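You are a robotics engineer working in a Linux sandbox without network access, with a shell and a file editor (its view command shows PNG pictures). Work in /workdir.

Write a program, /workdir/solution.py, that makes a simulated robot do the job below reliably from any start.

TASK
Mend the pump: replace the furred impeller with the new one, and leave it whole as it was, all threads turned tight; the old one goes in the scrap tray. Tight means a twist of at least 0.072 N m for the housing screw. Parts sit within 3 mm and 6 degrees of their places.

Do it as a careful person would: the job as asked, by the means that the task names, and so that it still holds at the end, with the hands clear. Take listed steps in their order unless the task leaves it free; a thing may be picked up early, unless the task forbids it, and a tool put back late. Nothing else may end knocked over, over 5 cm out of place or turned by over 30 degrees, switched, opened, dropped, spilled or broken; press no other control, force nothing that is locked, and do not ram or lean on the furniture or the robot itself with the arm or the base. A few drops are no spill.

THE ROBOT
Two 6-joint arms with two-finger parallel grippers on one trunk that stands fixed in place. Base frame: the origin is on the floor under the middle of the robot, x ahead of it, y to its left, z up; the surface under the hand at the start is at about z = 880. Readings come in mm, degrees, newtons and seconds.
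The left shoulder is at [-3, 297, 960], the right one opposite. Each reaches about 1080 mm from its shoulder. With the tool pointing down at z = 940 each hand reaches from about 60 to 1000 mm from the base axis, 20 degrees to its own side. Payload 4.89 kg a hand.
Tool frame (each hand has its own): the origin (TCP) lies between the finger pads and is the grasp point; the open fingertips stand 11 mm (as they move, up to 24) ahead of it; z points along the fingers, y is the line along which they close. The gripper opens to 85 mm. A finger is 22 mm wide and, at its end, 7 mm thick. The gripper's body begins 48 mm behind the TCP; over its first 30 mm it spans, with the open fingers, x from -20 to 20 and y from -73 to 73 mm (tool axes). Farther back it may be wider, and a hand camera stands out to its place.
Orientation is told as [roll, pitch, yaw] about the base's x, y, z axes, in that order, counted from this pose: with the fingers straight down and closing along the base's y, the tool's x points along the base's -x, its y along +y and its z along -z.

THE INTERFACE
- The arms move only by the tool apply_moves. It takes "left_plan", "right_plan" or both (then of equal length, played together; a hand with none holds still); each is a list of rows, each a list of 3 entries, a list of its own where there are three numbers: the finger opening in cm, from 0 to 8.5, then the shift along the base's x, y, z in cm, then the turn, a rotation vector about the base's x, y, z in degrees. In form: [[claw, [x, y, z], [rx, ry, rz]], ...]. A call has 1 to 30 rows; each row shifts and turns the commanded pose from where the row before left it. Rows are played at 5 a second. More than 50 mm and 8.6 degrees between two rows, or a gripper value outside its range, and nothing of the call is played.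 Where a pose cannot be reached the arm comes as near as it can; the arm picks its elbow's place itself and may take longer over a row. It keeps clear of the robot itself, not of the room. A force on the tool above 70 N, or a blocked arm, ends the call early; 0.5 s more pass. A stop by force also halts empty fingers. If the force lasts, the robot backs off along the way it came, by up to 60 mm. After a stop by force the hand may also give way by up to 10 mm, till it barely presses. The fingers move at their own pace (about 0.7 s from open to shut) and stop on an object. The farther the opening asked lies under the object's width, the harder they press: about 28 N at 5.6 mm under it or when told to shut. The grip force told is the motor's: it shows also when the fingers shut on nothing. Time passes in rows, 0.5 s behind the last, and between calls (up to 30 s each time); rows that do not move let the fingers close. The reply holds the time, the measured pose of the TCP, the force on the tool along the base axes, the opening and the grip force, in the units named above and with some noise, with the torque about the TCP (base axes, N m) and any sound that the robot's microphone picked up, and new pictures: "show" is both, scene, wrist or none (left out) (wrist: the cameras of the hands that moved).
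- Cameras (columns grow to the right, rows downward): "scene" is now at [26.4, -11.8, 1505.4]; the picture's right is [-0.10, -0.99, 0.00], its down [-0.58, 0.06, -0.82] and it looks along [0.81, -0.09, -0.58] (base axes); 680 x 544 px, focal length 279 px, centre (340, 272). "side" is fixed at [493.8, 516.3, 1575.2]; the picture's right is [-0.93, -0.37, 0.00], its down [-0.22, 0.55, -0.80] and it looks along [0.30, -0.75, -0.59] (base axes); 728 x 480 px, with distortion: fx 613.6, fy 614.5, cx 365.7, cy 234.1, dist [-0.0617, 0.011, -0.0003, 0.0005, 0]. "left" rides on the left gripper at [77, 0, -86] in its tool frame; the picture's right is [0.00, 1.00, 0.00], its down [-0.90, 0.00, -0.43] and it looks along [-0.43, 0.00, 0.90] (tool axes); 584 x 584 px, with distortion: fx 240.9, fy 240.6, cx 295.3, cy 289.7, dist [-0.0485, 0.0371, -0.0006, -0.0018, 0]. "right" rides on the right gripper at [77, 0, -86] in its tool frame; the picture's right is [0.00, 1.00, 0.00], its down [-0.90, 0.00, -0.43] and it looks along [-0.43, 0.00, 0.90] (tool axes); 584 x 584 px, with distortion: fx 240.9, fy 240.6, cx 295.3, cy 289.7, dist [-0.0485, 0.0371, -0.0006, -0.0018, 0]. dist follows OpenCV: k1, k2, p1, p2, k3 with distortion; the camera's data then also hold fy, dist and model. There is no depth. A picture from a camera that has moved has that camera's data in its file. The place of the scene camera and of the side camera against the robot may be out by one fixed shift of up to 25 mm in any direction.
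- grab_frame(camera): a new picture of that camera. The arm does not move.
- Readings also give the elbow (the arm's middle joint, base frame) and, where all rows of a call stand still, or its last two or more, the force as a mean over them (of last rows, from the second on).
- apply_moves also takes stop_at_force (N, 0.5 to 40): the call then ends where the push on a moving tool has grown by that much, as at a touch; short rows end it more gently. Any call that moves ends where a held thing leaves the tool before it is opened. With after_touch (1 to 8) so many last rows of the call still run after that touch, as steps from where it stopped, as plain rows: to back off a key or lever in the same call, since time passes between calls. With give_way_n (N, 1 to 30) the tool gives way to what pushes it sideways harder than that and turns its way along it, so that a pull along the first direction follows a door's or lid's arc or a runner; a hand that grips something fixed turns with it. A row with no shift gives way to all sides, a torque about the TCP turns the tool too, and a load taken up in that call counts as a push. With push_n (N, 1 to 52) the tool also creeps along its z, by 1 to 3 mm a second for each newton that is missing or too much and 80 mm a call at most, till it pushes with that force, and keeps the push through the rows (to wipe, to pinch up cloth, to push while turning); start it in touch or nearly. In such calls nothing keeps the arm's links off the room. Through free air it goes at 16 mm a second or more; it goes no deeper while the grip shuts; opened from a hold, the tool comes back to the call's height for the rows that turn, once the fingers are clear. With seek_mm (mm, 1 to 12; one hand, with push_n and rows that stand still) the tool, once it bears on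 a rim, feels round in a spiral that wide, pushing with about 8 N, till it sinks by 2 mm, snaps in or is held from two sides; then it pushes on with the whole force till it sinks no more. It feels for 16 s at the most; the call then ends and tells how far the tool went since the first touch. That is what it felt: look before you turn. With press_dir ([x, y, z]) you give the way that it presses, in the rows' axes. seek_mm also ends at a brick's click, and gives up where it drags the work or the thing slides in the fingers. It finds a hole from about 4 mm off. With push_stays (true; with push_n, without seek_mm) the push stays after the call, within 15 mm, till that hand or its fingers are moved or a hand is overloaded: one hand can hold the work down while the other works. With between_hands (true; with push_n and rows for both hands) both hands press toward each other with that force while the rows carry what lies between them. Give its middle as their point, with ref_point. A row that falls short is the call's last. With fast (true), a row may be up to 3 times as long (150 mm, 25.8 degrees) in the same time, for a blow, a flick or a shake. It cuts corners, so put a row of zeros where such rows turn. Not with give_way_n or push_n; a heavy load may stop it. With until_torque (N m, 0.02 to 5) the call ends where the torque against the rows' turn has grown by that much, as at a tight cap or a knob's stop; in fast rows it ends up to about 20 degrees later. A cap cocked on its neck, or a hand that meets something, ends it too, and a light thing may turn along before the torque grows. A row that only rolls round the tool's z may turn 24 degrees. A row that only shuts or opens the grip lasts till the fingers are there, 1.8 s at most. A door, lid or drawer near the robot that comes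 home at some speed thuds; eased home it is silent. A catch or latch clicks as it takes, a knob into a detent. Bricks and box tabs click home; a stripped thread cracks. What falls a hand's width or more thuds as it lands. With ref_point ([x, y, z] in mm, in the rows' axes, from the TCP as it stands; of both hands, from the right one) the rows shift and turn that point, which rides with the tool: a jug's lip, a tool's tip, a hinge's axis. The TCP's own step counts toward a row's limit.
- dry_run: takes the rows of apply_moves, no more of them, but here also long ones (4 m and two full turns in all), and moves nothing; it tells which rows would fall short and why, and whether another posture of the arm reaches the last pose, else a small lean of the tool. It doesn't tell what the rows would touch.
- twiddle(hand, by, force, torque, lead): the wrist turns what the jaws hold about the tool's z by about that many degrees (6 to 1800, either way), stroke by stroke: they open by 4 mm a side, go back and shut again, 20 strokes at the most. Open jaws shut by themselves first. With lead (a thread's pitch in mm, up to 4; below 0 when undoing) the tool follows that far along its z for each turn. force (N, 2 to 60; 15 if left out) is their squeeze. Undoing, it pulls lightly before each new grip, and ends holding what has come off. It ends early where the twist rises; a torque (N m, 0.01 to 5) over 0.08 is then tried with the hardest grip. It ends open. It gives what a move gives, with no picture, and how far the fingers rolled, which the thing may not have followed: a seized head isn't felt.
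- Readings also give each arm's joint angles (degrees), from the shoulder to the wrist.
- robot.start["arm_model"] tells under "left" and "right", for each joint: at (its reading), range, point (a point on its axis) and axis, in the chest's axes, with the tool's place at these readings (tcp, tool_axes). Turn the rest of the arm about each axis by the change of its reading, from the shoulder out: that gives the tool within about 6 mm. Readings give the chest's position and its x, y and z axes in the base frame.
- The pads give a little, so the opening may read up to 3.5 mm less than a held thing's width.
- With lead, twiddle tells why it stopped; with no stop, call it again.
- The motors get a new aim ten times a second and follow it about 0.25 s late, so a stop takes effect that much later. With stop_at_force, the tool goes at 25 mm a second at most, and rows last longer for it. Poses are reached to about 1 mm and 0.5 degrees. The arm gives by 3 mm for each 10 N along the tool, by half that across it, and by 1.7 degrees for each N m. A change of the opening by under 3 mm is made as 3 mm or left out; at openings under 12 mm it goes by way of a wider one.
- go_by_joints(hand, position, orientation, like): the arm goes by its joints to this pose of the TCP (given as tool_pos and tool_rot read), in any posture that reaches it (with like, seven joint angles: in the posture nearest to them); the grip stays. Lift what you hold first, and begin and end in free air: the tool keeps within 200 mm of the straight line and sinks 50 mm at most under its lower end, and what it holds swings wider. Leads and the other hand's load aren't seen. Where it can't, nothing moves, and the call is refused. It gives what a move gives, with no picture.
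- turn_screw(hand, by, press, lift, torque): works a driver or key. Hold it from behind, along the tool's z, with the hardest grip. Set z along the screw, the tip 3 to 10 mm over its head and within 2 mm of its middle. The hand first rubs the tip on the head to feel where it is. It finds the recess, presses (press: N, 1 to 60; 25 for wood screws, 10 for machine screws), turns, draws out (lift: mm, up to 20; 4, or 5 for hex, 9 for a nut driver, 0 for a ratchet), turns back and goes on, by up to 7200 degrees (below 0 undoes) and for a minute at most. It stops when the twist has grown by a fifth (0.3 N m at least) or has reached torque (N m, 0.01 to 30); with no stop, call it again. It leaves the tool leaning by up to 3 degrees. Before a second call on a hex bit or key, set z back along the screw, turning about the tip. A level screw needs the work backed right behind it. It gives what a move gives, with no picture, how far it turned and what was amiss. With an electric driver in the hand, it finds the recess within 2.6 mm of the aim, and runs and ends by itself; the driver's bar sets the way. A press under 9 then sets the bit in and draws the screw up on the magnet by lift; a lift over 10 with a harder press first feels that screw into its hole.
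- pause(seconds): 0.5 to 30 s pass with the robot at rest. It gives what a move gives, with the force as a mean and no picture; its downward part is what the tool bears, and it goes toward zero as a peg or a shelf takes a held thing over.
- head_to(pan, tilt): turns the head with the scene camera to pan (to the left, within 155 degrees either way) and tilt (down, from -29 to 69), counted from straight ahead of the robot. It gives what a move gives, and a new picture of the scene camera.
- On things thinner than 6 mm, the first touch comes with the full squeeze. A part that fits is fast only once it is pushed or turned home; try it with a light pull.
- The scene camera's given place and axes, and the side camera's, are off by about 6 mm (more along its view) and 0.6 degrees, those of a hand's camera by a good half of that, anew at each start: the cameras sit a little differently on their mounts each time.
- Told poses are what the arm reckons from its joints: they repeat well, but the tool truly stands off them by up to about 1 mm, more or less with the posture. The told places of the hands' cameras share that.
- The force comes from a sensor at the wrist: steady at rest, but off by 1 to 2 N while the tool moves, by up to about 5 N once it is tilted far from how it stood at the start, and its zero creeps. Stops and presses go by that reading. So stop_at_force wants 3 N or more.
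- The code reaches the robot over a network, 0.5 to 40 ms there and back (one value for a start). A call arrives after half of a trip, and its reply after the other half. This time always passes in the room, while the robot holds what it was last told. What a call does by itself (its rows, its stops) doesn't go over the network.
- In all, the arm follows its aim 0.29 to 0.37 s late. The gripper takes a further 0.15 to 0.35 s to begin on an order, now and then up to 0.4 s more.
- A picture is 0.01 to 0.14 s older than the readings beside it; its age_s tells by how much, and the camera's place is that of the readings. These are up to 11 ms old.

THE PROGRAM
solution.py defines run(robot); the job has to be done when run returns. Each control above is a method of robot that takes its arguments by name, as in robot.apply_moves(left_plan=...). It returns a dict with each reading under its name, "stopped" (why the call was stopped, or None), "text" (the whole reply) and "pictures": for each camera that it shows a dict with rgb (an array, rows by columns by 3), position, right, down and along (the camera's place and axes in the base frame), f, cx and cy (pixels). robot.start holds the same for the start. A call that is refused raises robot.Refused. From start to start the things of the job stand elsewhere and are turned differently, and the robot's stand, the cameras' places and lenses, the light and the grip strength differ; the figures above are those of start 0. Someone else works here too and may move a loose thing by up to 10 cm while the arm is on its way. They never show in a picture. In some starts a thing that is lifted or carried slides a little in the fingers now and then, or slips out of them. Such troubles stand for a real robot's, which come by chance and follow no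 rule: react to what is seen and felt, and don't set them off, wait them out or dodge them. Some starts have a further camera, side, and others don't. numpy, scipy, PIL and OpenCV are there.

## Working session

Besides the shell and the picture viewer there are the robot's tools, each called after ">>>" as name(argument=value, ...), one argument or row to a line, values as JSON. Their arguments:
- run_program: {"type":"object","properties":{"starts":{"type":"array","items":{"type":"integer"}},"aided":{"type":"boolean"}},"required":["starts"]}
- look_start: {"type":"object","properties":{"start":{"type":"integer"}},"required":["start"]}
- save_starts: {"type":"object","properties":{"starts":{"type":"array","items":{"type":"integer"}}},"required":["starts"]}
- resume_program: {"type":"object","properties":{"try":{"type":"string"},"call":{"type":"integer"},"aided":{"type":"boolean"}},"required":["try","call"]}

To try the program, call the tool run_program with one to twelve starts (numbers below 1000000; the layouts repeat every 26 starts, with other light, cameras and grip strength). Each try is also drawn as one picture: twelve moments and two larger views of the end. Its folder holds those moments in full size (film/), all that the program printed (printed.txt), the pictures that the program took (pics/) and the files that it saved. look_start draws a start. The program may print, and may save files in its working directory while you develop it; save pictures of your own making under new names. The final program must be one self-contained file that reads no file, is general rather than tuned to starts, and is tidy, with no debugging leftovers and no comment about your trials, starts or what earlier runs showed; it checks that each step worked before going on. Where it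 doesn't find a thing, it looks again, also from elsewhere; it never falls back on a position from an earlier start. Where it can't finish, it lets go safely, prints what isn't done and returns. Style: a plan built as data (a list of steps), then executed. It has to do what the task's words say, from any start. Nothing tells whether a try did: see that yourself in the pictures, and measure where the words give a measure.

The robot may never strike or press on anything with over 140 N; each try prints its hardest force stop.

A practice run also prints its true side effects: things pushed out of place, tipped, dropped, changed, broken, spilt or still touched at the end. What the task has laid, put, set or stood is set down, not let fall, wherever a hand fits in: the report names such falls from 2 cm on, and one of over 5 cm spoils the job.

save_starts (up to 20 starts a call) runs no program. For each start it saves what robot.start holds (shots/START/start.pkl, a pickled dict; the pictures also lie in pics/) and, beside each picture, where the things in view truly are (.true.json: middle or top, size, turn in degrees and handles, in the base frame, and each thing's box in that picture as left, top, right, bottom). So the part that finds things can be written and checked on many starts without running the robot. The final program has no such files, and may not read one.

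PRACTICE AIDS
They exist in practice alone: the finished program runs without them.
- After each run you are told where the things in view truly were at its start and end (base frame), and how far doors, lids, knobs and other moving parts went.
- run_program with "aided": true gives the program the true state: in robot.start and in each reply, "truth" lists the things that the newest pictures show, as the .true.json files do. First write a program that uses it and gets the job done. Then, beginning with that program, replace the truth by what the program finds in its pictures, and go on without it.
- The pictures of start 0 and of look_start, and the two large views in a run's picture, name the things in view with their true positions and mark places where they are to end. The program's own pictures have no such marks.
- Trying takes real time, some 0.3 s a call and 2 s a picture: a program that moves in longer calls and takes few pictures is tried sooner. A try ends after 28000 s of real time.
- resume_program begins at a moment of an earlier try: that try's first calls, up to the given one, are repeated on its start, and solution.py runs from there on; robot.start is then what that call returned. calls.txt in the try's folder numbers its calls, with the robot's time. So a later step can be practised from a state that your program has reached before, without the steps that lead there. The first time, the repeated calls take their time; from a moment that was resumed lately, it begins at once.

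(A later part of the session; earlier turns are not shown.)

```bash
cd /workdir && cat src/80_run.py && cat src/60_screws.py
```

```text
def attempt(robot, action):
    """Run an action; gives what went wrong, or None."""
    try:
        action()
    except (Trouble, robot.Refused) as trouble:
        return trouble
    return None


def execute(robot, job, index=0):
    plan = job.plan()[index:]
    failures = Counter()
    while plan:
        name, action = plan[0]
        log('STEP', name, 't', job.readings['t']); dump(job, f'step{len(job.plan()) - len(plan)}')  #D
        trouble = attempt(robot, action)
        if not trouble:
            plan, job.headroom = plan[1:], HEADROOM
            continue
        print(f"Trying to {name}: {trouble}.")
        log('TROUBLE', trouble, 't', job.readings['t']); tr(robot.grab_frame(camera='scene'), '')  #D
        failures[name] += 1
        job.headroom += 60 * isinstance(trouble, Bumped)
        attempt(robot, job.recover)
        if failures[name] >= ATTEMPTS:
            job.give_up()
            print("Not done: " + "; ".join(name for name, _ in plan) + ".")
            return
        if failures[name] >= 2 or isinstance(trouble, Slid):
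            attempt(robot, job.set_down)
        if isinstance(trouble, StillScrewed):
            plan = job.undoing() + plan
    print("Done: the pump has its new impeller and both screws are tight.")


def run(robot):
    execute(robot, Job(robot))
# ---------------------------------------------------------------------------
# The screwdriver and the screws
# ---------------------------------------------------------------------------

# Where along the driver it is gripped. From behind, the handle's end rests on the gripper's palm.
ON_COLLAR, ON_GRIP, FROM_BEHIND = 86.0, 42.0, 49.3
WIDTHS = {ON_COLLAR: 27.0, ON_GRIP: 31.5, FROM_BEHIND: 29.0}
ROUND_HANDLE = 46.0  # the opening that passes round the handle
LEFT_ROLL = -60.0  # of the left hand's grip against the right one's, when the driver passes between them
OVER_SCREW, FREE_SCREW, TIGHT_SCREW = 21.0, 12.0, 6.8  # heights of the tip over the motor's face
ROUND_BOWL = ((0, 72, 0), (50, 62, 8), (74, 20, 12))  # the tip's way from one side to the back: x, y, lean
STROKE, PRESS, LIFT = 280.0, 3.3, 6.3
THREAD_STROKES, MOST_STROKES = 9, 24  # a stroke takes a screw three quarters round
TIGHT = 0.14  # N m


def driver_grip(driver, along, like, depth=6.0):
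    """The tool's pose on the driver, near the axes like: from behind, or across it with the camera toward the tip."""
    if along == FROM_BEHIND:
        return Pose(driver(Z * along), swing(like[:, 2], driver.R[:, 2]) @ like)
    return backed(Pose(driver(Z * along), swing(like[:, 0], driver.R[:, 2]) @ like), depth)


def across(direction, like):
    """Tool axes with x along the direction, and z as near to like as that leaves it."""
    y = unit(np.cross(like, direction))
    return np.array([direction, y, np.cross(direction, y)]).T


class Screwing(Bench):
    def __init__(self, robot):
        super().__init__(robot)
        self.along = None  # where the driver is gripped now
        self.grip_in_doubt = False
        self.driver_home = None
        self.screw = self.recess = None  # the screw in work, and the height of the recess in its head
        self.strokes_to_go = dict.fromkeys((1, -1), THREAD_STROKES)  # till the screw on each side is out

    @property
    def holder(self):
        return next((hand for hand in (self.left, self.right) if hand.load is self.driver), None)

    def nearer_hand(self, point):
        return self.right if point[1] < 60 else self.left

    def grip_for_pick(self, hand):
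        """Where along it and at what pose the hand can grip the loose driver; None if it cannot."""
        driver, along = self.driver.pose, ON_GRIP if hand is self.main else ON_COLLAR
        obstacles, axis = self.obstacles(self.driver), driver.R[:, 2]
        best = across(axis, -Z if axis[2] > -0.7 else turn(Z * hand.arm.bearing(driver.p)) @ X)
        for margin, roll in product(MARGINS, sorted(range(-60, 61, 15), key=abs)):
            tool = driver_grip(driver, along, turn(axis * roll) @ best, 12.5)
            if tool.R[2, 2] < 0.15 and fits_in(tool, WIDTHS[along], ROUND_HANDLE, obstacles, margin) \
                    and hand.arm.reaches(tool, tool.shifted(Z * 20), backed(tool, 30)):
                return along, tool
        return None

    def pick_driver(self):
        hand = self.nearer_hand(self.driver.pose(self.driver.middle))
        self.park(self.other(hand))
        far = self.locate(self.driver, hand)
        if not self.grip_for_pick(hand):
            self.park(hand)
            hand = self.other(hand)
        if not self.grip_for_pick(hand):
            raise Trouble("no hand can get at the screwdriver")
        along, tool = self.grip_for_pick(hand)
        near = hand.look(*self.way_over(hand, hand.arm.drawn_in(backed(tool, 80))), claw=ROUND_HANDLE)
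        self.confirm(self.driver, [far, near])
        tr(self.readings, 'screwdriver')  #D
        self.driver_home = self.driver_home or self.driver.pose
        tool = driver_grip(self.driver.pose, along, tool.R, 12.5)
        hand.settle(backed(tool, 40))
        if hand.feel(tool.p - hand.aim.p, 8) and norm(hand.pose.p - tool.p) > 6:
            raise Trouble("the fingers met something on their way to the screwdriver")
        hand.grip(WIDTHS[along])
        hand.take_up(self.driver, self.driver.pose)
        self.along = along
        hand.move(hand.aim.shifted(Z * 20), pace=SLOW)
        rise = self.pump.p[2] + INLET_TOP + 40 - min(hand.aim(hand.held(end))[2] for end in (0 * TIP, TIP))
        hand.move(hand.arm.drawn_in(hand.aim.shifted(Z * rise)), pace=CARRY)

    def carry_driver(self, goal):
        """Take the held driver to a pose of the hand, over the pump if that is in the way."""
        hand = self.holder
        poses, over = (hand.aim, goal), []
        sides = [(pose.p - self.pump.p)[1] for pose in poses]
        if max(sides) > -55 and min(sides) < 55:
            for pose in poses:
                rise = self.pump.p[2] + INLET_TOP + 40 - min(pose(hand.held(end))[2] for end in (0 * TIP, TIP))
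                over += [hand.arm.drawn_in(pose.shifted(Z * rise))] if rise > 2 else []
        hand.move(*over, goal, pace=CARRY)

    def measure_driver(self):
        """See how the driver sits in the hand: held across, with both hands' cameras."""
        hand = self.holder
        if self.along == FROM_BEHIND:
            return hand.follow_load(hand.look())
        views = [hand.look(), self.other(hand).look()]
        best, most = None, 0.6 * SEEN
        for slip in sorted(product(range(-16, 17, 8), [0], range(-25, 26, 5)), key=norm):
            pose, share = fit_pose(views, driver_shape, hand.pose @ slid(hand.held, *slip), vec(4, 4, 4, 3, 3, 0),
                                   self.driver.reaches)
            if share > most + 0.05:
                best, most = pose, share
            if most > SEEN - norm(slip) / 150:
                break
        if not best:
            raise Trouble("the screwdriver is not to be made out in the hand")
        before = hand.held  #D
        hand.held = hand.pose.inverse() @ best
        log('held', hand.name, hand.held.p, hand.held(TIP), 'moved', hand.held(TIP) - before(TIP), most)  #D

    def show_driver(self, along):
        """Hold the driver out to the other hand, low over the board; gives that hand's pose to grip it there."""
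        giver, taker, side = self.holder, self.other(self.holder), self.helper.side
        if FROM_BEHIND in (along, self.along):
            axes = {self.helper: pointing(unit(vec(0, -side, -1)), -90 * side),
                    self.main: pointing(unit(vec(0, side, -1)), 0)}
            place = self.pump.p + vec(-20, 135 * side, 78)
        else:
            axes = {hand: turn(X * -60 * hand.side) @ DOWN for hand in (giver, taker)}
            place = self.pump.p + vec(-20, 135 * side, 130)
        if self.along == FROM_BEHIND:
            self.round_bowl(side)
        giving = Pose(place - axes[giver] @ giver.held(Z * ON_COLLAR), axes[giver])
        if angle_between(giver.aim.R[:, 2], giving.R[:, 2]) > 10 or norm(giver.aim.p - giving.p) > 30:
            self.park(taker)
        self.carry_driver(giving)
        waiting = backed(driver_grip(giving @ giver.held, along, axes[taker]), 105 if along == FROM_BEHIND else 75)
        if along == FROM_BEHIND:
            waiting = waiting.turned(turn(waiting.R[:, 1] * -30), place)
        taker.move(backed(waiting, 75), waiting, claw=54, rest=1)
        self.measure_driver()
        return driver_grip(giver.pose @ giver.held, along, axes[taker])

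    def grip_flats(self, hand, closing):
        """Set the palm on the handle's end and grip its two flats; where the opening is too wide, try other rolls.
        Unrolled, the fingers would close along the heading closing in the driver's frame."""
        giver = self.holder
        if not hand.feel(hand.aim.R[:, 2] * 11, 3.5, 2.0):
            raise Trouble("the palm has not met the screwdriver")
        start, driver = hand.aim, giver.pose @ giver.held
        for miss in (0, 30, -30, 60, -60, 90):
            if miss:
                hand.release(54)
                roll = wrap(90 + miss - closing, 180) - wrap(90 - closing, 180)
                hand.move(start.turned(turn(driver.R[:, 2] * roll), driver.p), rest=1)
            if abs(hand.shut() - WIDTHS[FROM_BEHIND]) < 2.2:
                giver.held = giver.held.nudged(vec(0, 0, 0, 0, 0, miss))
                return
        raise Trouble(f"the {hand.name} hand has not got hold")

    def hand_over(self, along, roll=0.0):
        """The other hand takes the driver. A hand behind it rolls, so that it grips the handle's two flats
        and so that the driver comes back to the board the same way up."""
        giver, taker = self.holder, self.other(self.holder)
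        goal = self.show_driver(along)
        driver = giver.pose @ giver.held
        closing = heading(driver.R.T @ goal.R[:, 1])
        if along == FROM_BEHIND:
            goal = backed(goal.turned(turn(driver.R[:, 2] * wrap(90 - closing, 180)), driver.p), 5)
        elif self.along == FROM_BEHIND:
            giver.move(giver.aim.turned(turn(driver.R[:, 2] * wrap(closing - roll, 180)), driver.p), rest=1)
        log('closing', closing)  #D
        taker.settle(backed(goal, 60))
        if taker.feel(goal.p - taker.aim.p, 8, SLOW):
            raise Trouble("the hand met something on its way to the screwdriver")
        if along == FROM_BEHIND:
            self.grip_flats(taker, closing)
        else:
            taker.grip(WIDTHS[along])
        driver, retreat = giver.pose @ giver.held, 105 if self.along == FROM_BEHIND else 75
        giver.release(54)
        taker.take_up(self.driver, driver)
        log('taken', taker.held.p, taker.held(TIP))  #D
        if along == FROM_BEHIND:
            taker.held.p[2] = -FROM_BEHIND
        self.along, self.grip_in_doubt = along, False
        giver.move(backed(giver.aim, retreat), pace=15)
        giver.move(backed(giver.aim, 70))

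    def ready_driver(self):
        """Get the driver into the main hand, from behind."""
        if not self.holder:
            self.pick_driver()
        if self.holder is self.main and (self.along != FROM_BEHIND or self.grip_in_doubt):
            self.hand_over(ON_COLLAR)
        if self.holder is self.helper:
            self.hand_over(FROM_BEHIND)
        self.park(self.helper)

    def driver_is_home(self):
        return not self.holder and all(norm((self.driver.pose(end) - self.driver_home(end))[:2]) < 25
                                       for end in (0 * TIP, TIP))

    def stow_driver(self):
        """Free the main hand: the driver waits in the left hand, low over the table, or goes back to its place."""
        if self.holder and self.along == FROM_BEHIND:
            self.hand_over(ON_COLLAR)
        if self.holder is self.helper is self.left:
            self.carry_driver(Pose(self.board(vec(-10, 500, 90)), pointing(-Z, -90)))
        else:
            self.return_driver()
            self.park(self.helper)

    def return_driver(self):
        if self.driver_is_home():
            return
        if not self.holder:
            self.pick_driver()
        if self.along == FROM_BEHIND:
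            self.hand_over(ON_COLLAR, LEFT_ROLL if self.helper is self.left else 0.0)
        if self.holder is self.left:
            self.hand_over(ON_GRIP if self.along == ON_COLLAR else ON_COLLAR)
        hand, home = self.right, self.driver_home
        self.park(self.left)
        roll = heading(home.R.T @ -Z) - heading(hand.held.R[2])
        down = home.nudged(vec(0, 0, 0, 0, 0, roll)) @ hand.held.inverse()
        log('roll', roll)  #D
        self.carry_driver(hand.arm.drawn_in(down.shifted(vec(0, -20, 90))))
        hand.move(down.shifted(Z * 20), pace=15)
        if not hand.feel(-Z * 32, 4, 2.5):
            raise Trouble("the screwdriver has not met the board")
        self.driver.pose = home
        hand.release(ROUND_HANDLE)
        hand.move(backed(hand.aim, 45), pace=SLOW)
        self.locate(self.driver, hand)
        if not self.driver_is_home():
            raise Trouble("the screwdriver has not stayed in its place")

    def driver_at(self, point, least_lean=0.0):
        """The main hand's pose that has the tip at a point of the pump's frame, as upright as the arm reaches."""
        hand, tip = self.main, self.pump(point)
        for lean in np.arange(least_lean, least_lean + 14, 0.25):
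            axes = pointing(leaning(hand.arm.bearing(tip), lean)[:, 2], 0)
            pose = Pose(tip - axes @ hand.held(TIP), axes)
            if hand.arm.reaches(pose):
                return pose
        raise Trouble("the screw is out of reach")

    def round_bowl(self, side):
        """Bring the driver to that side of the pump, going round the back, away from the table's edge."""
        if self.tip()[1] * side < 0:
            way = [(x, -y * side, lean) for x, y, lean in ROUND_BOWL]
            way += [(x, y * side, lean) for x, y, lean in ROUND_BOWL[::-1]]
            self.main.move(*(self.driver_at(vec(x, y, OVER_SCREW + 10), lean) for x, y, lean in way), pace=20)

    def tip(self):
        """The driver's tip in the pump's frame."""
        return self.pump.inverse()(self.main.pose(self.main.held(TIP)))

    def at_tip(self, steps, **options):
        return self.main.about(self.main.held(TIP), steps, **options)

    def tip_to(self, height):
        """Rows that take the aim for the tip to that height."""
        rise = self.pump.p[2] + height - self.main.aim(self.main.held(TIP))[2]
        return [(Z * rise / 2, np.zeros(3))] * 2 + [STILL]

    def rolls(self, angle, most=23.5):
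        """Rows that roll the driver. Round a tip that is off the tool's axis they must be shorter."""
        most = min(most, math.degrees(1.8 / max(1.0, norm(self.main.held(TIP)[:2]))))
        count = math.ceil(abs(angle) / max(most, 8.0))
        return [(np.zeros(3), self.main.aim.R[:, 2] * angle / max(1, count))] * count

    def centre_tip(self, rows):
        """Play the rows, see how the driver sits and where the pump has shifted, and centre the tip over the screw."""
        hand = self.main
        self.at_tip(rows + [STILL] * 2, show="wrist")
        view = hand.view()
        hand.follow_load(view)
        pump, share = fit_pose([view], housing_shape, self.pump, vec(1, 1, 0, 0, 0, 0.5))
        log('      pump', pump.p - self.pump.p, pump.yaw, share, 'tip', self.main.held(TIP))  #D
        if share > SEEN:
            self.housing.pose = self.pump = pump
        if abs(hand.held(Z * (FROM_BEHIND + PADS))[0]) > 6.5:
            raise Slid("the screwdriver has slid too far in the grip")
        for _ in range(3):
            miss = self.pump.R @ (self.screw - self.tip()) * vec(1, 1, 0)
            if norm(miss) < 0.6:
                break
            self.at_tip([(miss, np.zeros(3))] + [STILL] * 2)

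    def press_tip(self):
        """Press the tip into the screw, feeling for it first if its height is not known."""
        if not self.recess:
            if not self.main.feel(-Z * (self.tip()[2] - 3), 3.5, pace=2.0) or self.tip()[2] < FLANGE_THICK + 1:
                raise Trouble("the screwdriver's tip has not met the screw")
            log('contact', self.tip())  #D
            self.recess = self.tip()[2] - 1.2
        self.at_tip(self.tip_to(self.recess - PRESS))

    def straighten(self):
        """Turn a driver that has slid askew back between the pads, by moving the hand while the screw holds the tip."""
        hand = self.main
        self.press_tip()
        off = hand.held(TIP)[0]
        slack = hand.aim.R[:, 0] * math.copysign(2.0, off)
        hand.play([((hand.aim.R[:, 0] * off + slack) / 3, np.zeros(3))] * 3 + [STILL, (-slack, np.zeros(3))])
        st(hand, 'straightened')  #D
        hand.held = slid(hand.held, 0, 0, -math.degrees(off / (hand.held(TIP)[2] - PADS)))

    def wind_back(self, way):
        """Lift the tip, roll back to where a stroke begins, and stand the driver straight over the screw."""
        hand = self.main
        lift = self.tip_to(self.recess + LIFT) if self.recess else self.tip_to(OVER_SCREW)
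        self.centre_tip(lift + self.rolls(hand.side * hand.wrist - way * STROKE / 2))
        for _ in range(3):
            if abs(hand.held(TIP)[0]) < 3.5:
                return
            self.straighten()
            self.centre_tip(self.tip_to(self.recess + LIFT))
        raise Trouble("the screwdriver does not sit straight in the hand")

    def stroke(self, rows, **options):
        """Press the tip into the screw and roll; tells whether a torque has ended the stroke.
        The recess's height is forgotten if the tip is not in it."""
        hand = self.main
        zero = hand.force[2]
        self.press_tip()
        stopped = self.at_tip(rows, **options)
        log('  stroke', self.readings['t'], self.tip() - self.screw, hand.force, hand.twist, hand.opening)  #D
        off = self.tip() - self.screw
        seated = norm(off[:2]) < 3 and off[2] > FLANGE_THICK and (stopped or hand.force[2] - zero > 2.5)
        self.recess = self.tip()[2] if seated else None
        return bool(stopped)

    @contextmanager
    def at_screw(self, side):
        """Bring the driver over the screw on that side, and lift it off afterwards."""
        hand = self.main
        self.ready_driver()
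        self.screw, self.recess = SCREWS[0] * side, None
        self.round_bowl(side)
        beside = vec(0, ROUND_BOWL[0][1] * side, OVER_SCREW + 10)
        try:
            hand.move(self.driver_at(beside), self.driver_at(self.screw + Z * OVER_SCREW), pace=20)
            self.centre_tip([])
            yield
        finally:
            if hand.load:
                clear = [(self.pump.R @ vec(-5, 6 * side, 0), np.zeros(3))] * 2
                self.at_tip(self.tip_to(OVER_SCREW) + clear + self.rolls(hand.yaw_of(hand.aim)) + [STILL])
                hand.aim = hand.pose
                hand.move(self.driver_at(beside), pace=20)
            tr(self.robot.grab_frame(camera='scene'), 'housing screw')  #D

    def undo(self, side):
        """Turn a screw out of its thread; it stays standing in the housing's flange."""
        with self.at_screw(side):
            for _ in range(MOST_STROKES):
                self.wind_back(-1)
                if not self.stroke(self.rolls(-STROKE), until_torque=0.3) and self.recess:
                    self.strokes_to_go[side] -= 1
                    if self.strokes_to_go[side] <= 0 and self.recess > FREE_SCREW - 1.5:
                        return
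            raise Trouble("the screw does not come up")

    def is_tight(self, zero):
        """Turn on in small steps and feel whether the screw resists enough."""
        self.press_tip()
        for _ in range(10):
            self.at_tip(self.rolls(4) + [STILL] * 3)
            log('   twist', self.main.twist - zero, self.tip(), self.main.force, self.main.opening)  #D
            if self.main.twist - zero > TIGHT:
                return True
        return False

    def tighten(self, side):
        with self.at_screw(side):
            for _ in range(MOST_STROKES):
                self.wind_back(1)
                zero = self.main.twist
                far = self.recess and self.recess > TIGHT_SCREW + 1.5
                stopped = self.stroke(self.rolls(STROKE, 23.5 if far else 10), until_torque=0.07)
                if stopped and self.recess and self.is_tight(zero):
                    if self.tip()[2] > TIGHT_SCREW + 2:
                        raise Trouble("the screw jams before it is home")
                    return
            raise Trouble("the screw does not come tight")
```

```bash
cd /workdir && cat src/10_geom.py src/40_motion.py
```

```text
import math
from collections import Counter
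from contextlib import contextmanager
from itertools import product

import cv2
import numpy as np
from scipy.spatial.transform import Rotation

# ---------------------------------------------------------------------------
# Geometry (mm and degrees throughout)
# ---------------------------------------------------------------------------

X, Y, Z = np.eye(3)
DOWN = np.diag([-1.0, 1.0, -1.0])  # the tool's axes at orientation [0, 0, 0]


class Trouble(Exception):
    """A step did not work out."""


def vec(*values):
    return np.array(values, float)


def unit(v):
    return v / np.linalg.norm(v, axis=-1, keepdims=True)


def norm(v):
    return float(np.linalg.norm(v))


def turn(rotvec):
    return cv2.Rodrigues(np.radians(np.asarray(rotvec, float)))[0]


def rotvec(matrix):
    return Rotation.from_matrix(matrix).as_rotvec(degrees=True)


def swing(a, b):
    """The shortest turn that takes direction a to direction b."""
    axis = np.cross(unit(a), unit(b))
    if norm(axis) < 1e-9:
        return np.eye(3)
    return turn(unit(axis) * angle_between(a, b))


def angle_between(a, b):
    return math.degrees(math.atan2(norm(np.cross(a, b)), a @ b))


def heading(v):
    return math.degrees(math.atan2(v[1], v[0]))


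def wrap(angle, period=360.0):
    return (angle + period / 2) % period - period / 2


class Pose:
    """A rigid transform: pose @ pose composes, pose(points) maps points."""

    def __init__(self, p=(0, 0, 0), R=None):
        self.p = np.array(p, float)
        self.R = np.eye(3) if R is None else R

    def __matmul__(self, other):
        return Pose(self(other.p), self.R @ other.R)

    def __call__(self, points):
        return np.asarray(points, float) @ self.R.T + self.p

    def inverse(self):
        return Pose(-self.R.T @ self.p, self.R.T)

    def shifted(self, by):
        return Pose(self.p + by, self.R)

    def turned(self, matrix, about):
        return Pose(about + matrix @ (self.p - about), matrix @ self.R)

    def nudged(self, six):
        """Shifted and turned in its own axes."""
        return self @ Pose(six[:3], turn(six[3:]))

    @property
    def yaw(self):
        return heading(self.R[:, 0])

    @property
    def tilt(self):
        return angle_between(self.R[:, 2], Z)


def upright(p, yaw=0.0):
    return Pose(p, turn(Z * yaw))


# ---------------------------------------------------------------------------
# The arms
# ---------------------------------------------------------------------------

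OPEN, SHUT = 85.0, 0.0
SWIFT, CARRY, SLOW = 45.0, 30.0, 8.0  # mm a row
STILL = (np.zeros(3), np.zeros(3))
LEAST_ELBOW = 13.0
LEAST_WIDTH = 11.0  # of anything that is held
PADS, FINGERTIPS = 12.0, 23.0  # ahead of the TCP, when nearly shut


def pointing(direction, yaw):
    """Tool axes: turned by yaw while pointing down, then swung to the direction."""
    return swing(-Z, direction) @ turn(Z * yaw) @ DOWN


def leaning(yaw, lean):
    """Tool axes that point down and, by lean, toward yaw; the fingers close level."""
    return turn(Z * yaw) @ turn(-Y * lean) @ DOWN


def between_pads(held):
    """A held thing's pose in the tool's frame, with its axis brought midway between the pads."""
    axis, flat = held.R[:, 2], vec(1, 0, 1)
    return Pose(held.p * flat, swing(axis, axis * flat) @ held.R)


def slid(held, across, outward, swivel):
    """A held thing's pose in the tool's frame after it has slid between the pads."""
    return Pose(vec(across, 0, PADS + outward), turn(Y * swivel)) @ Pose(-Z * PADS) @ held


class Bumped(Trouble):
    """A hand has met something in what was taken for free air."""


class Slid(Trouble):
    """A held thing has moved too far in the fingers to work with."""


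class Arm:
    """The arm's joints, to tell beforehand what it reaches."""

    def __init__(self, model, chest):
        self.at = np.array(model["at"], float)
        self.limits = np.array(model["range"], float).T
        self.points = chest(model["point"])
        self.axes = np.array(model["axis"], float) @ chest.R.T
        self.tool = chest @ Pose(model["tcp"], np.array(model["tool_axes"], float).T)

    def solve(self, goal):
        """Joint angles for a pose of the tool, or None."""
        angles = self.at.copy()
        for _ in range(50):
            link, points, axes = Pose(), [], []
            for point, axis, change in zip(self.points, self.axes, angles - self.at):
                points.append(link(point))
                axes.append(link.R @ axis)
                link = link @ Pose().turned(turn(axis * change), point)
            tool = link @ self.tool
            miss = np.r_[goal.p - tool.p, 300 * np.radians(rotvec(goal.R @ tool.R.T))]
            if norm(miss) < 0.3:
                return angles
            slopes = np.vstack([np.cross(axes, tool.p - points).T, 300 * np.array(axes).T])
            step = np.degrees(slopes.T @ np.linalg.solve(slopes @ slopes.T + 100 * np.eye(6), miss))
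            angles += step * min(1.0, 20 / np.abs(step).max())
            angles[6] = wrap(angles[6])
            angles[:6] = np.clip(angles, *self.limits)[:6]
        return None

    def reaches(self, *goals):
        solutions = map(self.solve, goals)
        return all(angles is not None and angles[3] > LEAST_ELBOW for angles in solutions)

    def bearing(self, point):
        """The direction in which the arm reaches out to a point."""
        return heading(point - self.points[0])

    def drawn_in(self, pose):
        """The pose, shifted toward the shoulder as far as it takes to reach it."""
        inward = -turn(Z * self.bearing(pose.p)) @ X
        for distance in range(0, 400, 5):
            if self.reaches(pose.shifted(distance * inward)):
                return pose.shifted(distance * inward)
        raise Trouble("a place is out of the arm's reach")


def gripper(readings, name):
    """The pose and the opening of a gripper."""
    axes = Rotation.from_euler("xyz", readings[f"{name}_tool_rot"], degrees=True).as_matrix() @ DOWN
    return Pose(readings[f"{name}_tool_pos"], axes), float(readings[f"{name}_opening"])


class Hand:
    """One gripper: what it is told, what it reads and what its camera sees."""

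    def __init__(self, robot, name, readings):
        self.robot, self.name, self.readings = robot, name, readings
        chest = Pose(readings["chest position"], np.array(readings["chest axes"], float).T)
        self.arm = Arm(readings["arm_model"][name], chest)
        self.side = 1 if name == "left" else -1
        self.aim = self.pose
        self.claw = min(OPEN, self.opening)
        self.mount = np.zeros(6)  # how its camera sits off the told place
        self.load = self.held = None  # the thing that it holds, and that thing's pose in the tool's frame

    def read(self, what):
        return np.array(self.readings[f"{self.name}_{what}"], float)

    @property
    def pose(self):
        return gripper(self.readings, self.name)[0]

    @property
    def opening(self):
        return gripper(self.readings, self.name)[1]

    @property
    def force(self):
        return self.read("wrist_force")

    @property
    def twist(self):
        """The torque against a roll about the tool's z axis."""
        return float(-self.read("wrist_torque") @ self.pose.R[:, 2])

    @property
    def wrist(self):
        return float(self.read("joint angles")[6])

    def yaw_of(self, pose):
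        """The pose's yaw, counted so that the wrist gets there without passing its end."""
        bearing = self.arm.bearing(pose.p)
        return bearing + wrap(heading(-(swing(pose.R[:, 2], -Z) @ pose.R)[:, 0]) - bearing)

    def steps_to(self, start, goal, pace):
        """Rows (shift, turn) of a straight way."""
        yaws = self.yaw_of(start), self.yaw_of(goal)
        angle = math.hypot(angle_between(start.R[:, 2], goal.R[:, 2]), yaws[1] - yaws[0])
        count = max(1, math.ceil(norm(goal.p - start.p) / pace), math.ceil(angle / min(8.0, pace / 3)))
        while True:
            axes = [pointing(start.R[:, 2] * (1 - t) + goal.R[:, 2] * t, yaws[0] * (1 - t) + yaws[1] * t)
                    for t in np.linspace(0, 1, count + 1)]
            turns = [rotvec(b @ a.T) for a, b in zip(axes, axes[1:])]
            if max(map(norm, turns)) < 8.5:
                return [((goal.p - start.p) / count, by) for by in turns]
            count += 1

    def check_load(self, gone=False):
        if self.load and (gone or self.opening < LEAST_WIDTH):
            lost, self.load = self.load, None
            lost.fall(self.pose @ self.held)
            raise Trouble(f"the {lost.name} has slipped out of the {self.name} hand")

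    def play(self, steps, **options):
        """Play rows, rounded to tenths so that no error adds up; gives why they were stopped, or None."""
        self.check_load()
        rows = np.diff(np.round(np.cumsum(steps, axis=0), 1), axis=0, prepend=0)
        for first in range(0, len(rows), 30):
            plan = []
            for shift, by in rows[first:first + 30]:
                plan.append([self.claw / 10, (shift / 10).tolist(), by.tolist()])
                self.aim = Pose(self.aim.p + shift, turn(by) @ self.aim.R)
            extra = {key: value for key, value in options.items() if first + 30 >= len(rows) or key != "show"}
            self.readings.update(self.robot.apply_moves(**{f"{self.name}_plan": plan}, **extra))
            if self.readings["stopped"]:
                self.aim = self.pose
                log('   STOP', self.name, self.readings['t'], self.readings['stopped'][:150])  #D
            self.check_load("left the tool" in str(self.readings["stopped"]))
            if self.readings["stopped"]:
                return self.readings["stopped"]
        return None

    def way(self, goals, pace):
        starts = (self.aim,) + tuple(goals)
        return [step for start, goal in zip(starts, goals) for step in self.steps_to(start, goal, pace)]

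    def move(self, *goals, pace=SWIFT, claw=None, rest=0, **options):
        """Go through the poses in free air."""
        self.claw = self.claw if claw is None else claw
        stopped = self.play(self.way(goals, pace) + [STILL] * rest, **options)
        if stopped:
            raise Bumped(f"the {self.name} hand was stopped on its way: {stopped}")
        if norm(self.pose.p - self.aim.p) > 6:
            self.aim = self.pose
            raise Trouble(f"the {self.name} hand fell short of its goal")

    def settle(self, goal, pace=CARRY):
        """Go to a pose and take out what the arm is left off it."""
        self.move(goal, pace=pace, rest=2)
        for _ in range(2):
            if norm(self.pose.p - goal.p) < 0.4 and norm(rotvec(self.pose.R @ goal.R.T)) < 0.15:
                break
            self.aim = self.pose
            self.move(goal, rest=2)
        self.aim = self.pose

    def feel(self, shift, force=5.0, pace=4.0):
        """Move till the tool meets something; tells whether it did."""
        start = self.aim
        if not self.play(self.way([start.shifted(shift)], pace), stop_at_force=force):
            return False
        self.aim = start.shifted(unit(shift) * ((self.pose.p - start.p) @ unit(shift)))
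        return True

    def about(self, point, steps, **options):
        """Play rows that shift and turn a point that is fixed in the tool's frame."""
        goal = self.aim(point) + sum(shift for shift, _ in steps)
        stopped = self.play(steps, ref_point=[float(v) for v in self.aim.R @ point], **options)
        if not stopped:
            self.aim = self.aim.shifted(goal - self.aim(point))
        return stopped

    def take_up(self, thing, pose):
        self.load, self.held = thing, between_pads(self.pose.inverse() @ pose)

    def shut(self):
        self.claw = SHUT
        self.play([STILL])
        self.play([STILL])
        st(self, 'grip')  #D
        return self.opening

    def grip(self, width):
        """Shut the fingers on something about that wide."""
        if abs(self.shut() - width) > 4.0:
            raise Trouble(f"the {self.name} hand has not got hold")

    def release(self, claw):
        self.load, self.claw = None, claw
        self.play([STILL])
        if self.opening < claw - 6:
            self.play([STILL] * 3)

    def look(self, *goals, pace=SWIFT, claw=None):
        """Go through the poses, come to rest and take a picture."""
        self.move(*goals, pace=pace, claw=claw, rest=2 if goals else 1, show="wrist")
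        return self.view()

    def view(self):
        save(self)  #D
        return View(self.readings["pictures"][self.name], self.pose.p, self.mount,
                    [gripper(self.readings, name) for name in ("left", "right")])

    def sight_load(self, view, slip):
        """The load's pose in the tool's frame as the hand's own camera shows it, and how well that fits."""
        pads, guess = Pose(Z * PADS), slid(self.held, *slip)
        start = view.pose.inverse() @ self.pose

        def held(x):
            return pads.nudged(x) @ pads.inverse() @ guess

        shape = self.load.shape_in_hand(view, self.pose @ guess)
        x, (share,) = fit([(view, shape, lambda x: start @ held(x))], self.load.slide, self.load.reaches)
        return between_pads(held(x)), share - 0.01 * slip[1]

    def follow_load(self, view):
        """Take note if a picture shows that the load has slid in the fingers."""
        load = self.load
        for slips in load.slips:
            seen, share = max((self.sight_load(view, slip) for slip in slips), key=lambda found: found[1])
            jump = np.linalg.norm(seen(load.outline) - self.held(load.outline), axis=1).max()
            log('      in hand', load.name, 'jump', jump, seen(Z * load.height) - self.held(Z * load.height), seen.p - self.held.p, (self.held.inverse() @ seen).yaw, 'pad', seen(Z * 61)[0], share)  #D
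            if share > load.seen_in_grip:
                self.held = seen if jump > load.least_slide else self.held
                return
        raise Slid(f"the {load.name} has moved in the fingers")


def backed(pose, distance):
    return pose.shifted(-distance * pose.R[:, 2])


def sighting(target, distance, axes, pixel_down=-0.15):
    """The tool's pose from which its camera sees the target a little over the picture's middle."""
    way = axes @ CAMERA.R @ unit(vec(0, pixel_down, 1))
    return Pose(target - distance * way - axes @ CAMERA.p, axes)
```

```bash
cd /workdir && cat src/30_shapes.py src/50_bench.py
```

```text
# ---------------------------------------------------------------------------
# The things of the job. Each frame lies in the middle of the thing's underside
# (the board's: on its top, under the pump), with x away from the pump's outlet.
# ---------------------------------------------------------------------------

PIXEL_OFFSET = 0.5
TABLE_TOP = 880.0
BOARD_MIDDLE, BOARD_HALF, BOARD_THICK = vec(10, 0, 0), (85.0, 280.0), 10.0
PLATE_TOP = 66.0  # the motor's face, over the board
FLANGE_HALF, FLANGE_THICK = (50.0, 56.0), 5.0
BOWL_RADIUS, BOWL_TOP = 39.0, 58.7
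INLET_RADIUS, INLET_BORE, INLET_TOP = 16.0, 11.8, 84.1
SCREWS = (vec(0, 48, 0), vec(0, -48, 0))
PINS = (vec(36, 44, 11.1), vec(36, -44, 11.1))
SHAFT_TOP = 21.5
TRAY_HALF, TRAY_FLOOR, TRAY_TOP = (60.0, 47.5), 4.0, 28.0

HOUSING = [(0, BOWL_RADIUS), (BOWL_TOP, BOWL_RADIUS), (BOWL_TOP + 0.1, INLET_RADIUS), (INLET_TOP, INLET_RADIUS)]
STRAINER = [(0, 30), (33, 30), (33.1, 8), (50, 8)]
IMPELLER = [(0, 25), (12, 25), (12.1, 8), (27, 8)]
TRAY = [(0, TRAY_HALF[1]), (TRAY_TOP, TRAY_HALF[1])]
PUMP = [(0, 75), (PLATE_TOP + 5, 75), (PLATE_TOP + BOWL_TOP, 42), (PLATE_TOP + INLET_TOP, 18)]

# The driver's frame lies in its handle's end, with z toward the tip.
BUTT = [(0, 6), (1, 10), (3, 13.3), (6, 15.4), (16.3, 16.3)]
GRIP = [(16.3, 16.3), (54, 16.1), (66, 14.6), (77.5, 12.4)]
COLLAR = [(77.5, 12.4), (84, 12.1), (93, 13.2), (98, 12.4), (101, 9.4), (102, 5)]
SHAFT = [(102.1, 2.9), (189, 2.9)]
BIT = [(189, 2.8), (200, 2.7), (202.5, 2.0), (204.5, 0.8)]
DRIVER = BUTT + GRIP + COLLAR + SHAFT + BIT
TIP = vec(0, 0, 204.5)


def board_shape(eye):
    outline = rectangle(*BOARD_HALF, 0.0, WARM, gap=6.0)
    outline[:, :3] += BOARD_MIDDLE
    outline[faces_eye(outline, eye), 2] = -BOARD_THICK
    return unhidden(outline, eye, lambda points: within(PUMP, points))


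def housing_shape(eye):
    flange = rectangle(*FLANGE_HALF, FLANGE_THICK, LIGHT)
    flange = flange[(flange[:, 0] > -49) | (np.abs(flange[:, 1]) > 18)]
    flange[faces_eye(flange, eye), 2] = 0.3
    samples = np.vstack([flange, circle(BOWL_TOP * Z, BOWL_RADIUS, count=72),
                         flanks(eye, [(FLANGE_THICK + 3, BOWL_RADIUS), (BOWL_TOP - 2, BOWL_RADIUS)], gap=5.0)])
    return np.vstack([unhidden(samples, eye, lambda points: within(HOUSING, points)),
                      circle(INLET_TOP * Z, INLET_BORE, -LIGHT)])


def driver_shape(eye):
    samples = np.vstack([flanks(eye, BUTT, RED, 1.0), flanks(eye, GRIP, -LIGHT), flanks(eye, COLLAR, RED, 1.0),
                         flanks(eye, SHAFT, ANY, 4.0), flanks(eye, BIT, -LIGHT, 1.0),
                         arc(eye, *GRIP[0], Z, RED), arc(eye, *GRIP[-1], -Z, RED), arc(eye, *BIT[0], -Z, -LIGHT)])
    return unhidden(samples, eye, lambda points: within(DRIVER, points))


def bands_shape(eye):
    """The red edges of the handle, which show against any background."""
    return np.vstack([arc(eye, *GRIP[0], Z, RED), arc(eye, *GRIP[-1], -Z, RED), arc(eye, 97.5, 12.5, Z, RED),
                      flanks(eye, COLLAR[1:3], RED, 1.0)])


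def handle_shape(eye):
    samples = driver_shape(eye)
    return samples[samples[:, 2] < SHAFT[0][0]]


def plate_shape(eye):
    outline = rectangle(*FLANGE_HALF, 0.0, BLUE)
    return np.vstack([outline[~faces_eye(outline, eye)]]
                     + [circle(screw, 2.8, -LIGHT, 12) for screw in SCREWS]
                     + [circle(pin, 2.3, LIGHT, 12) for pin in PINS])


def bare_plate_shape(eye):
    return np.vstack([plate_shape(eye), circle(SHAFT_TOP * Z, 3.1, LIGHT, 36)])


def strainer_shape(eye):
    rim = circle(31 * Z, 29.7, BLUE)
    rim[faces_eye(rim, eye), 2] = 3.0
    samples = np.vstack([rim, circle(30.5 * Z, 26.4, -BLUE), spokes(8, 12, 25, 2.35, 32.6, BLUE),
                         flanks(eye, [(6, 29.7), (30, 29.7)], BLUE), flanks(eye, [(35, 8), (49, 8)], BLUE)])
    return unhidden(samples, eye, lambda points: within([(33, 8.5), (50, 8.5)], points))


def impeller_shape(eye, mix):
    samples = np.vstack([circle(3 * Z, 25.1, mix, 60), spokes(6, 11, 23.5, 1.3, 12, LIGHT)])
    return np.vstack([unhidden(samples, eye, lambda points: within([(0, 8.5), (27, 8.5)], points)),
                      circle(27 * Z, 8.1, LIGHT, 20), circle(27 * Z, 3.0, -LIGHT, 16)])


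def tray_shape(eye):
    rim = rectangle(*TRAY_HALF, TRAY_TOP, RED, gap=4.0, corner=10.0)
    rim[faces_eye(rim, eye), 2] = 10.0
    return rim


def fingers_shape(eye):
    """The outline of the wide open fingers' pads, in the tool's frame."""
    rows = []
    for s in (-1, 1):
        rows += [line((8.5, s * 44.5, 11), (8.5, s * 48, 11), X, -LIGHT, 0.4),
                 line((5.5, s * 42.75, 11), (-5, s * 42.75, 11), -s * Y, -LIGHT, 1.0),
                 line((-10.3, s * 42.5, 4), (-10.3, s * 42.5, -23), -X, -LIGHT, 2.0),
                 line((9, s * 50.65, 9), (9, s * 50.65, 3), s * Y, -LIGHT, 1.0)]
    return np.vstack(rows)


class Thing:
    """Something to look for, which looks the same when turned by its fold."""

    gap, spread = 4.0, vec(10, 10, 1, 0.2, 0.2, 10)
    slide, least_slide = vec(2, 1, 2, 0.3, 3, 2), 2.8  # how it may move in a grip, and what can be seen of that
    # Where to look for it in a grip, the likely places first (across, outward, swivel),
    # in how many pixels round them, and what share of its edges must show there.
    slips, reaches, seen_in_grip = [list(product([0], (0, 3, 6, 9), [0]))], (5, 4, 3, 2, 1.5), SEEN / 2
    lying, middle = np.eye(3), vec(0, 0, 15)

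    def __init__(self, name, shape, profile, fold, juts=()):
        self.name, self.fold = name, fold
        self.shape = self.boldest = shape
        self.radius, self.height = max(radius for _, radius in profile), profile[-1][0]
        self.pose = None  # where it was last seen
        self.outline = np.vstack([circle(z * Z, radius) for z, radius in profile] + list(juts))[:, :3]

    def turns(self):
        return yaws(7.5, self.fold / 2)

    def fit(self, views, guess, spread):
        """Its pose near a guess, and the share of its edges that were found."""
        pose, share = fit_pose(views, self.shape, guess, spread)
        log('      fit', self.name, pose.p, round(pose.yaw, 1), round(pose.tilt, 1), 'share', share, 'colour', float(self.has_its_colour(views[-1], pose)))  #D
        return pose, share * self.has_its_colour(views[-1], pose)

    def has_its_colour(self, view, pose):
        return True

    def shape_in_hand(self, view, pose):
        return view.past_grippers(self.shape, pose)

    def detect(self, view, place, span):
        """Its best fit in a picture, within the span round a place."""
        guesses = scan(view, self.shape, Pose(place, self.lying), self.turns(), span, self.gap)[:5]
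        return max((self.fit([view], guess, self.spread) for guess in guesses), key=lambda found: found[1])

    def hull(self):
        """Points round it, in the base frame."""
        return self.pose(self.outline)

    def fall(self, pose):
        """Reckon where it is after it has slipped out of a hand at that pose."""
        self.pose = Pose((*(pose(self.middle) - self.lying @ self.middle)[:2], TABLE_TOP + 5), self.lying)


class Part(Thing):
    """A part of the pump, which is gripped from above by its stem."""

    def __init__(self, name, shape, profile, fold, depth, **more):
        super().__init__(name, shape, profile, fold, **more)
        self.depth = depth  # how far it must rise to come free
        self.tips, self.width = profile[-2][0] + 2.5, 2 * profile[-1][1]  # of the fingers on its stem
        self.claw = self.width + 20


class Housing(Part):
    """Its two screws, once undone, stay loose in its flange and travel with it."""

    seen_in_grip = 0.85 * SEEN

    def __init__(self):
        super().__init__("housing", housing_shape, HOUSING, 360, 57,
                         juts=[rectangle(*FLANGE_HALF, 14.0), line((-68, 0, 35), (-39, 0, 35), Z)])
        self.screws = Pose()  # how the pair of them sits off the middle of the flange's wide holes


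class SmallPart(Part):
    """A light round part, which may lie tilted over an edge."""

    gap, spread = 2.5, vec(10, 10, 1, 10, 10, 10)

    def turns(self):
        tilts = [np.eye(3)] + [turn(matrix @ X * 19) for matrix in yaws(45, 180)]
        return [tilt @ matrix for tilt in tilts for matrix in yaws(15, self.fold / 2)]


class Impeller(SmallPart):
    """The furred impeller is browner than the picture as a whole, the new one is not."""

    def __init__(self, name, mix, blueness):
        super().__init__(name, lambda eye: impeller_shape(eye, mix), IMPELLER, 60, 27)
        self.blueness = blueness

    def has_its_colour(self, view, pose):
        hub = view.colours_of(pose(circle(self.height * Z, 5.5, count=12)[:, :3])).mean(axis=0)
        red, _, blue = hub / np.maximum(np.median(view.rgb[::4, ::4], axis=(0, 1)), 1)
        return self.blueness[0] <= blue / (red + blue) <= self.blueness[1]


class Tray(Thing):
    def __init__(self):
        super().__init__("scrap tray", tray_shape, TRAY, 180, juts=[rectangle(*TRAY_HALF, TRAY_TOP)])

    def has_its_colour(self, view, pose):
        red, green, _ = view.colours_of(pose(rectangle(*np.subtract(TRAY_HALF, 8), TRAY_TOP)[:, :3])).T
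        return np.mean(green < 0.6 * red) > 0.6


class Driver(Thing):
    """The screwdriver. After a fall it may lean on something, or stand in a screw."""

    spread, lying, middle = vec(10, 5, 10, 0.3, 10, 0), turn(X * 93.2), vec(0, 0, 80)
    slide, least_slide = vec(2, 1, 0, 0.5, 2, 0), 0.8
    slips = [[(0, 0, 0)], list(product(range(-20, 21, 4), (0, 6, 12), range(-20, 21, 4)))]
    reaches = (8, 6, 4, 3, 2, 1.5)
    # By how much the tip points down, and how high the handle's end is over the table.
    attitudes = ((3, 22), (78, 283), (-17, 17), (86, 287), (68, 272), (25, 100), (0, 95), (-38, 17), (48, 170))

    def __init__(self):
        super().__init__("screwdriver", driver_shape, DRIVER, 360)
        self.boldest = handle_shape

    def shape_in_hand(self, view, pose):
        return bands_shape

    def detect(self, view, place, span):
        best, spread = (None, 0.0), self.spread
        for pitch, height in self.attitudes:
            start = Pose((*place[:2], TABLE_TOP + height), turn(X * (90 + pitch)))
            step = 9 / max(0.2, math.cos(math.radians(pitch)))
            for guess in scan(view, handle_shape, start, yaws(step, 180), span, 5.5)[:3]:
                guess = fit_pose([view], handle_shape, guess, spread, (8, 6, 4, 3))[0]
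                best = max(best, self.fit([view], guess, spread), key=lambda found: found[1])
            if best[1] > 0.58:
                break
            spread = vec(10, 10, 10, 10, 10, 0)
        return best

    def fall(self, pose):
        super().fall(pose)
        if pose.tilt > 160:
            self.pose = pose
# ---------------------------------------------------------------------------
# The bench: where things are, and ways between them
# ---------------------------------------------------------------------------

HEADROOM = 14.0
MARGINS = (8.0, 4.0, 0.0)  # round the hand: the widest that can be had is kept
FENCE = 150.0  # the hands keep before this line behind the pump, unless a thing has fallen there
# Looks for a thing: how far round its last place to search, from how far, at what yaw, and how far aside.
SEARCHES = ((110, 230, 45, 0), (110, 230, -45, 0), (260, 400, 0, 0), (110, 230, 0, 0), (260, 400, 50, 0),
            (260, 400, -50, 0), (260, 400, 0, 250), (260, 400, 0, -250))


def fits_in(tool, width, claw, obstacles, margin):
    """Whether a hand at that pose keeps clear of the obstacles as it shuts from claw to width."""
    points = tool.inverse()(obstacles)
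    near_camera = np.linalg.norm(points - CAMERA.p, axis=-1) < 26 + margin
    return not (in_gripper(points, claw, margin) | in_gripper(points, width, margin) | near_camera).any()


class Bench:
    """The main hand does the work; the helper passes the screwdriver and holds it meanwhile."""

    def __init__(self, robot):
        self.robot = robot
        self.readings = dict(robot.start)
        self.left, self.right = (Hand(robot, name, self.readings) for name in ("left", "right"))
        self.main, self.helper = self.right, self.left
        self.board = self.pump = None
        self.overview = []  # pictures of the whole board
        self.headroom = HEADROOM
        self.housing = Housing()
        self.strainer = SmallPart("strainer", strainer_shape, STRAINER, 45, 27)
        self.old = Impeller("furred impeller", ANY, (0.0, 0.495))
        self.new = Impeller("new impeller", LIGHT, (0.485, 0.72))
        self.tray = Tray()
        self.driver = Driver()

    def other(self, hand):
        return self.left if hand is self.right else self.right

    def standing(self):
        things = (self.housing, self.strainer, self.old, self.new, self.tray, self.driver)
        return [thing for thing in things if thing.pose and thing not in (self.left.load, self.right.load)]

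    def obstacles(self, but):
        """Points on the motor, on the things that stand about, and on the fence."""
        motor = [rectangle(*FLANGE_HALF, z, gap=6.0)[:, :3] for z in (0, -15, -30, -45)] + [np.array(PINS)]
        behind = max(FENCE, self.board.inverse()(but.hull())[:, 0].max() + 40)
        fence = [line((behind + z / 4, -300, z), (behind + z / 4, 300, z), X, gap=15.0)[:, :3] for z in range(0, 200, 20)]
        points = [self.pump(np.vstack(motor)), self.board(np.vstack(fence))]
        points += [thing.hull() for thing in self.standing()
                   if thing is not but and (but is self.driver or norm((thing.pose.p - self.pump.p)[:2]) > 10)]
        return np.vstack(points)

    def clear_height(self, hand):
        """The height of the TCP at which the hand passes over everything, even with a part hanging by its top."""
        tops = [thing.hull()[:, 2].max() for thing in self.standing()]
        top = max(tops + [self.board.p[2] + PLATE_TOP + SHAFT_TOP])
        return top + self.headroom + FINGERTIPS + (hand.load.height if isinstance(hand.load, Part) else 0)

    def way_over(self, hand, goal):
        """Poses that lead the hand up, across and down to a goal."""
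        height = self.clear_height(hand)
        return [hand.arm.drawn_in(pose.shifted(Z * (height - pose.p[2])))
                for pose in (hand.aim, goal) if pose.p[2] < height - 1] + [goal]

    def park(self, hand):
        place = Pose((610, 370 * hand.side, 1170), DOWN)
        if norm(hand.aim.p - place.p) > 3:
            hand.move(*self.way_over(hand, place) if self.board else [place], pace=CARRY if hand.load else SWIFT)

    def look_at(self, hand, target, distance, yaw):
        """A picture from above; yaw counts from the direction in which the arm reaches out."""
        lean = 30 if target[2] > self.pump.p[2] + INLET_TOP else 0
        pose = sighting(target, distance, leaning(hand.arm.bearing(target) + yaw, lean))
        pose.p[2] = max(pose.p[2], self.clear_height(hand))
        return hand.look(*self.way_over(hand, hand.arm.drawn_in(pose)), claw=None if hand.load else OPEN)

    def find_board(self):
        """Find the board roughly with the head's camera, and choose the main hand."""
        self.park(self.left)
        self.park(self.right)
        for pan, tilt in ((0, 40), (30, 40), (-30, 40), (0, 55), (0, 28)):
            view = View(self.robot.head_to(pan=pan, tilt=tilt)["pictures"]["scene"])
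            ahead = view.pose.R[:, 2]
            middle = view.pose.p + ahead * (TABLE_TOP + BOARD_THICK - view.pose.p[2]) / ahead[2]
            guess = scan(view, board_shape, Pose(middle), yaws(4, 44), 400, 10.0)[0]
            board, share = fit_pose([view], board_shape, guess, vec(20, 20, 20, 1, 1, 5))
            log('board', board.p, board.yaw, share)  #D
            if share > 0.6:
                self.board = upright((*board.p[:2], middle[2]), board.yaw)
                self.housing.pose = self.pump = self.board.shifted(Z * PLATE_TOP)
                self.main, self.helper = (self.right, self.left) if board.p[1] < 5 else (self.left, self.right)
                return
        raise Trouble("the pump's board is not in sight")

    def calibrate(self, hand):
        """Find how the hand's camera sits, from its own fingers, the board and the housing."""
        self.park(self.other(hand))
        hand.mount = np.zeros(6)
        views = [self.look_at(hand, self.board(Z * 60), 340, 0)]
        guess = scan(views[0], board_shape, self.board, yaws(1.5, 7), 80, 4.0)[0]
        views += [self.look_at(hand, guess(Z * 60), 260, yaw * hand.side) for yaw in (-60, 60)]
        terms = []
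        for view in views:
            def board_seen(x, view=view):
                return view.told.nudged(x[:6]).inverse() @ guess.nudged(x[6:12])
            terms += [(view, board_shape, board_seen),
                      (view, housing_shape, lambda x, seen=board_seen: seen(x) @ Pose(Z * PLATE_TOP).nudged(x[12:])),
                      (view, fingers_shape, lambda x: CAMERA.nudged(x[:6]).inverse())]
        x, shares = fit(terms, [4, 4, 4, 0.4, 0.4, 0.4, 10, 10, 10, 0.1, 0.1, 5, 2, 2, 0, 0, 0, 2],
                        (16, 12, 9, 7, 5, 4, 3, 2, 1.5, 1.5))
        log('calib', hand.name, guess.p - self.board.p, x, np.array(shares))  #D
        board = guess.nudged(x[6:12])
        self.board = upright(board.p, board.yaw)
        if np.reshape(shares, (3, 3)).mean(axis=0).min() < SEEN:
            raise Trouble(f"the {hand.name} camera does not see the pump on its board")
        hand.mount = x[:6]
        self.housing.pose = self.pump = self.board @ Pose(Z * PLATE_TOP).nudged(x[12:])
        self.overview = views
        for view in views:
            view.pose = view.told.nudged(hand.mount)

    def note_places(self):
        """Find the loose things in the pictures of the whole board; a closer look follows before each is used."""
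        self.strainer.pose = self.old.pose = self.pump
        for thing, side in ((self.new, -1), (self.driver, -1), (self.tray, 1)):
            place = self.board(vec(-10, 150 * side, 0))
            pose, share = max((thing.detect(view, place, 130) for view in self.overview), key=lambda found: found[1])
            thing.pose = pose if share >= SEEN else Pose(place, thing.lying)
            log('noted', thing.name, pose.p - self.board.p, pose.yaw, share)  #D

    def locate(self, thing, hand):
        """Find a thing, first where it was and then farther afield; gives a picture with it near the middle."""
        for span, distance, yaw, aside in SEARCHES:
            for _ in range(2):
                place, target = thing.pose.p, thing.pose(thing.middle)
                if span > 200:
                    place = target = self.board(vec(-50, target[1] - self.board.p[1] + aside, -BOARD_THICK / 2))
                view = self.look_at(hand, target, distance, yaw * -hand.side)
                pose, share = thing.fit([view], thing.pose, thing.spread)
                if share < 0.65:
                    pose, share = thing.detect(view, place, span)
                if share < SEEN and isinstance(thing, Part):
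                    pose, share = thing.detect(view, self.pump.p, 50)
                if share < SEEN:
                    break
                thing.pose = pose
                if distance < 300 and norm(pose(thing.middle) - target) < 30:
                    return view
                span, distance = SEARCHES[0][:2]
        raise Trouble(f"the {thing.name} is not to be found")

    def confirm(self, thing, views):
        """Fix a thing's pose from pictures taken from different sides."""
        spread = np.where(thing.spread > 0, 6.0, 0)
        pose, share = thing.fit(views, thing.pose, spread)
        if share < 0.8 * SEEN:
            pose, _ = fit_pose(views, thing.boldest, thing.pose, 3 * spread, (24, 18, 14, 10, 8, 6, 4, 3))
            pose, share = thing.fit(views, pose, spread)
        if share < 0.8 * SEEN:
            raise Trouble(f"the {thing.name} is no longer where it was seen")
        floors = self.board.p[2] + vec(-BOARD_THICK, 0, PLATE_TOP)
        floor = floors[np.argmin(np.abs(floors - pose.p[2]))]
        if pose.tilt < 3 and abs(floor - pose.p[2]) < 2:
            pose, _ = thing.fit(views, upright((*pose.p[:2], floor), pose.yaw), LEVEL)
        thing.pose = pose

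    def free_place(self, part):
        """A bare spot for a part on the table before the board."""
        hand, front = self.main, BOARD_MIDDLE[0] - BOARD_HALF[0]
        half = np.array(FLANGE_HALF if part is self.housing else (part.radius + 8,) * 2) + 5
        wanted = vec(front - half[0] - 10, 0 if part is self.housing else 130, -BOARD_THICK)
        grid = np.stack(np.broadcast_arrays(np.arange(front - 200, front, 2.0)[:, None],
                                            np.arange(-270, 270, 2.0)[None, :], -BOARD_THICK), -1)
        target = self.board(wanted)
        for yaw in (0, 30, -30):
            view = self.look_at(hand, target, 380, self.board.yaw - hand.arm.bearing(target) + yaw)
            pixels = view.pixels(self.board(grid))
            picture = np.log(np.maximum(view.colours(pixels), 0) + 20)
            rough = cv2.morphologyEx(picture, cv2.MORPH_GRADIENT, np.ones((3, 3))).max(axis=2) > 0.16
            off = picture - np.median(picture[-40:].reshape(-1, 3), axis=0)
            bare = ~rough & (np.abs(off.mean(axis=2)) < 0.6) & (np.ptp(off, axis=2) < 0.2) & view.inside(pixels)
            room = cv2.erode(bare.astype(np.uint8), np.ones(np.ceil(half).astype(int)), borderValue=0) > 0
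            cv2.imwrite(f'free{_n[0]}.png', np.vstack([view.colours(pixels)[..., ::-1], np.dstack([bare * 255, room * 255, rough * 255])]))  #D
            spots = grid[room]
            if len(spots):
                spot = spots[np.argmin(np.linalg.norm(spots - wanted, axis=1))]
                log('place', part.name, spot)  #D
                return upright(self.board(spot), self.pump.yaw)
        raise Trouble(f"there is no free place for the {part.name}")
```

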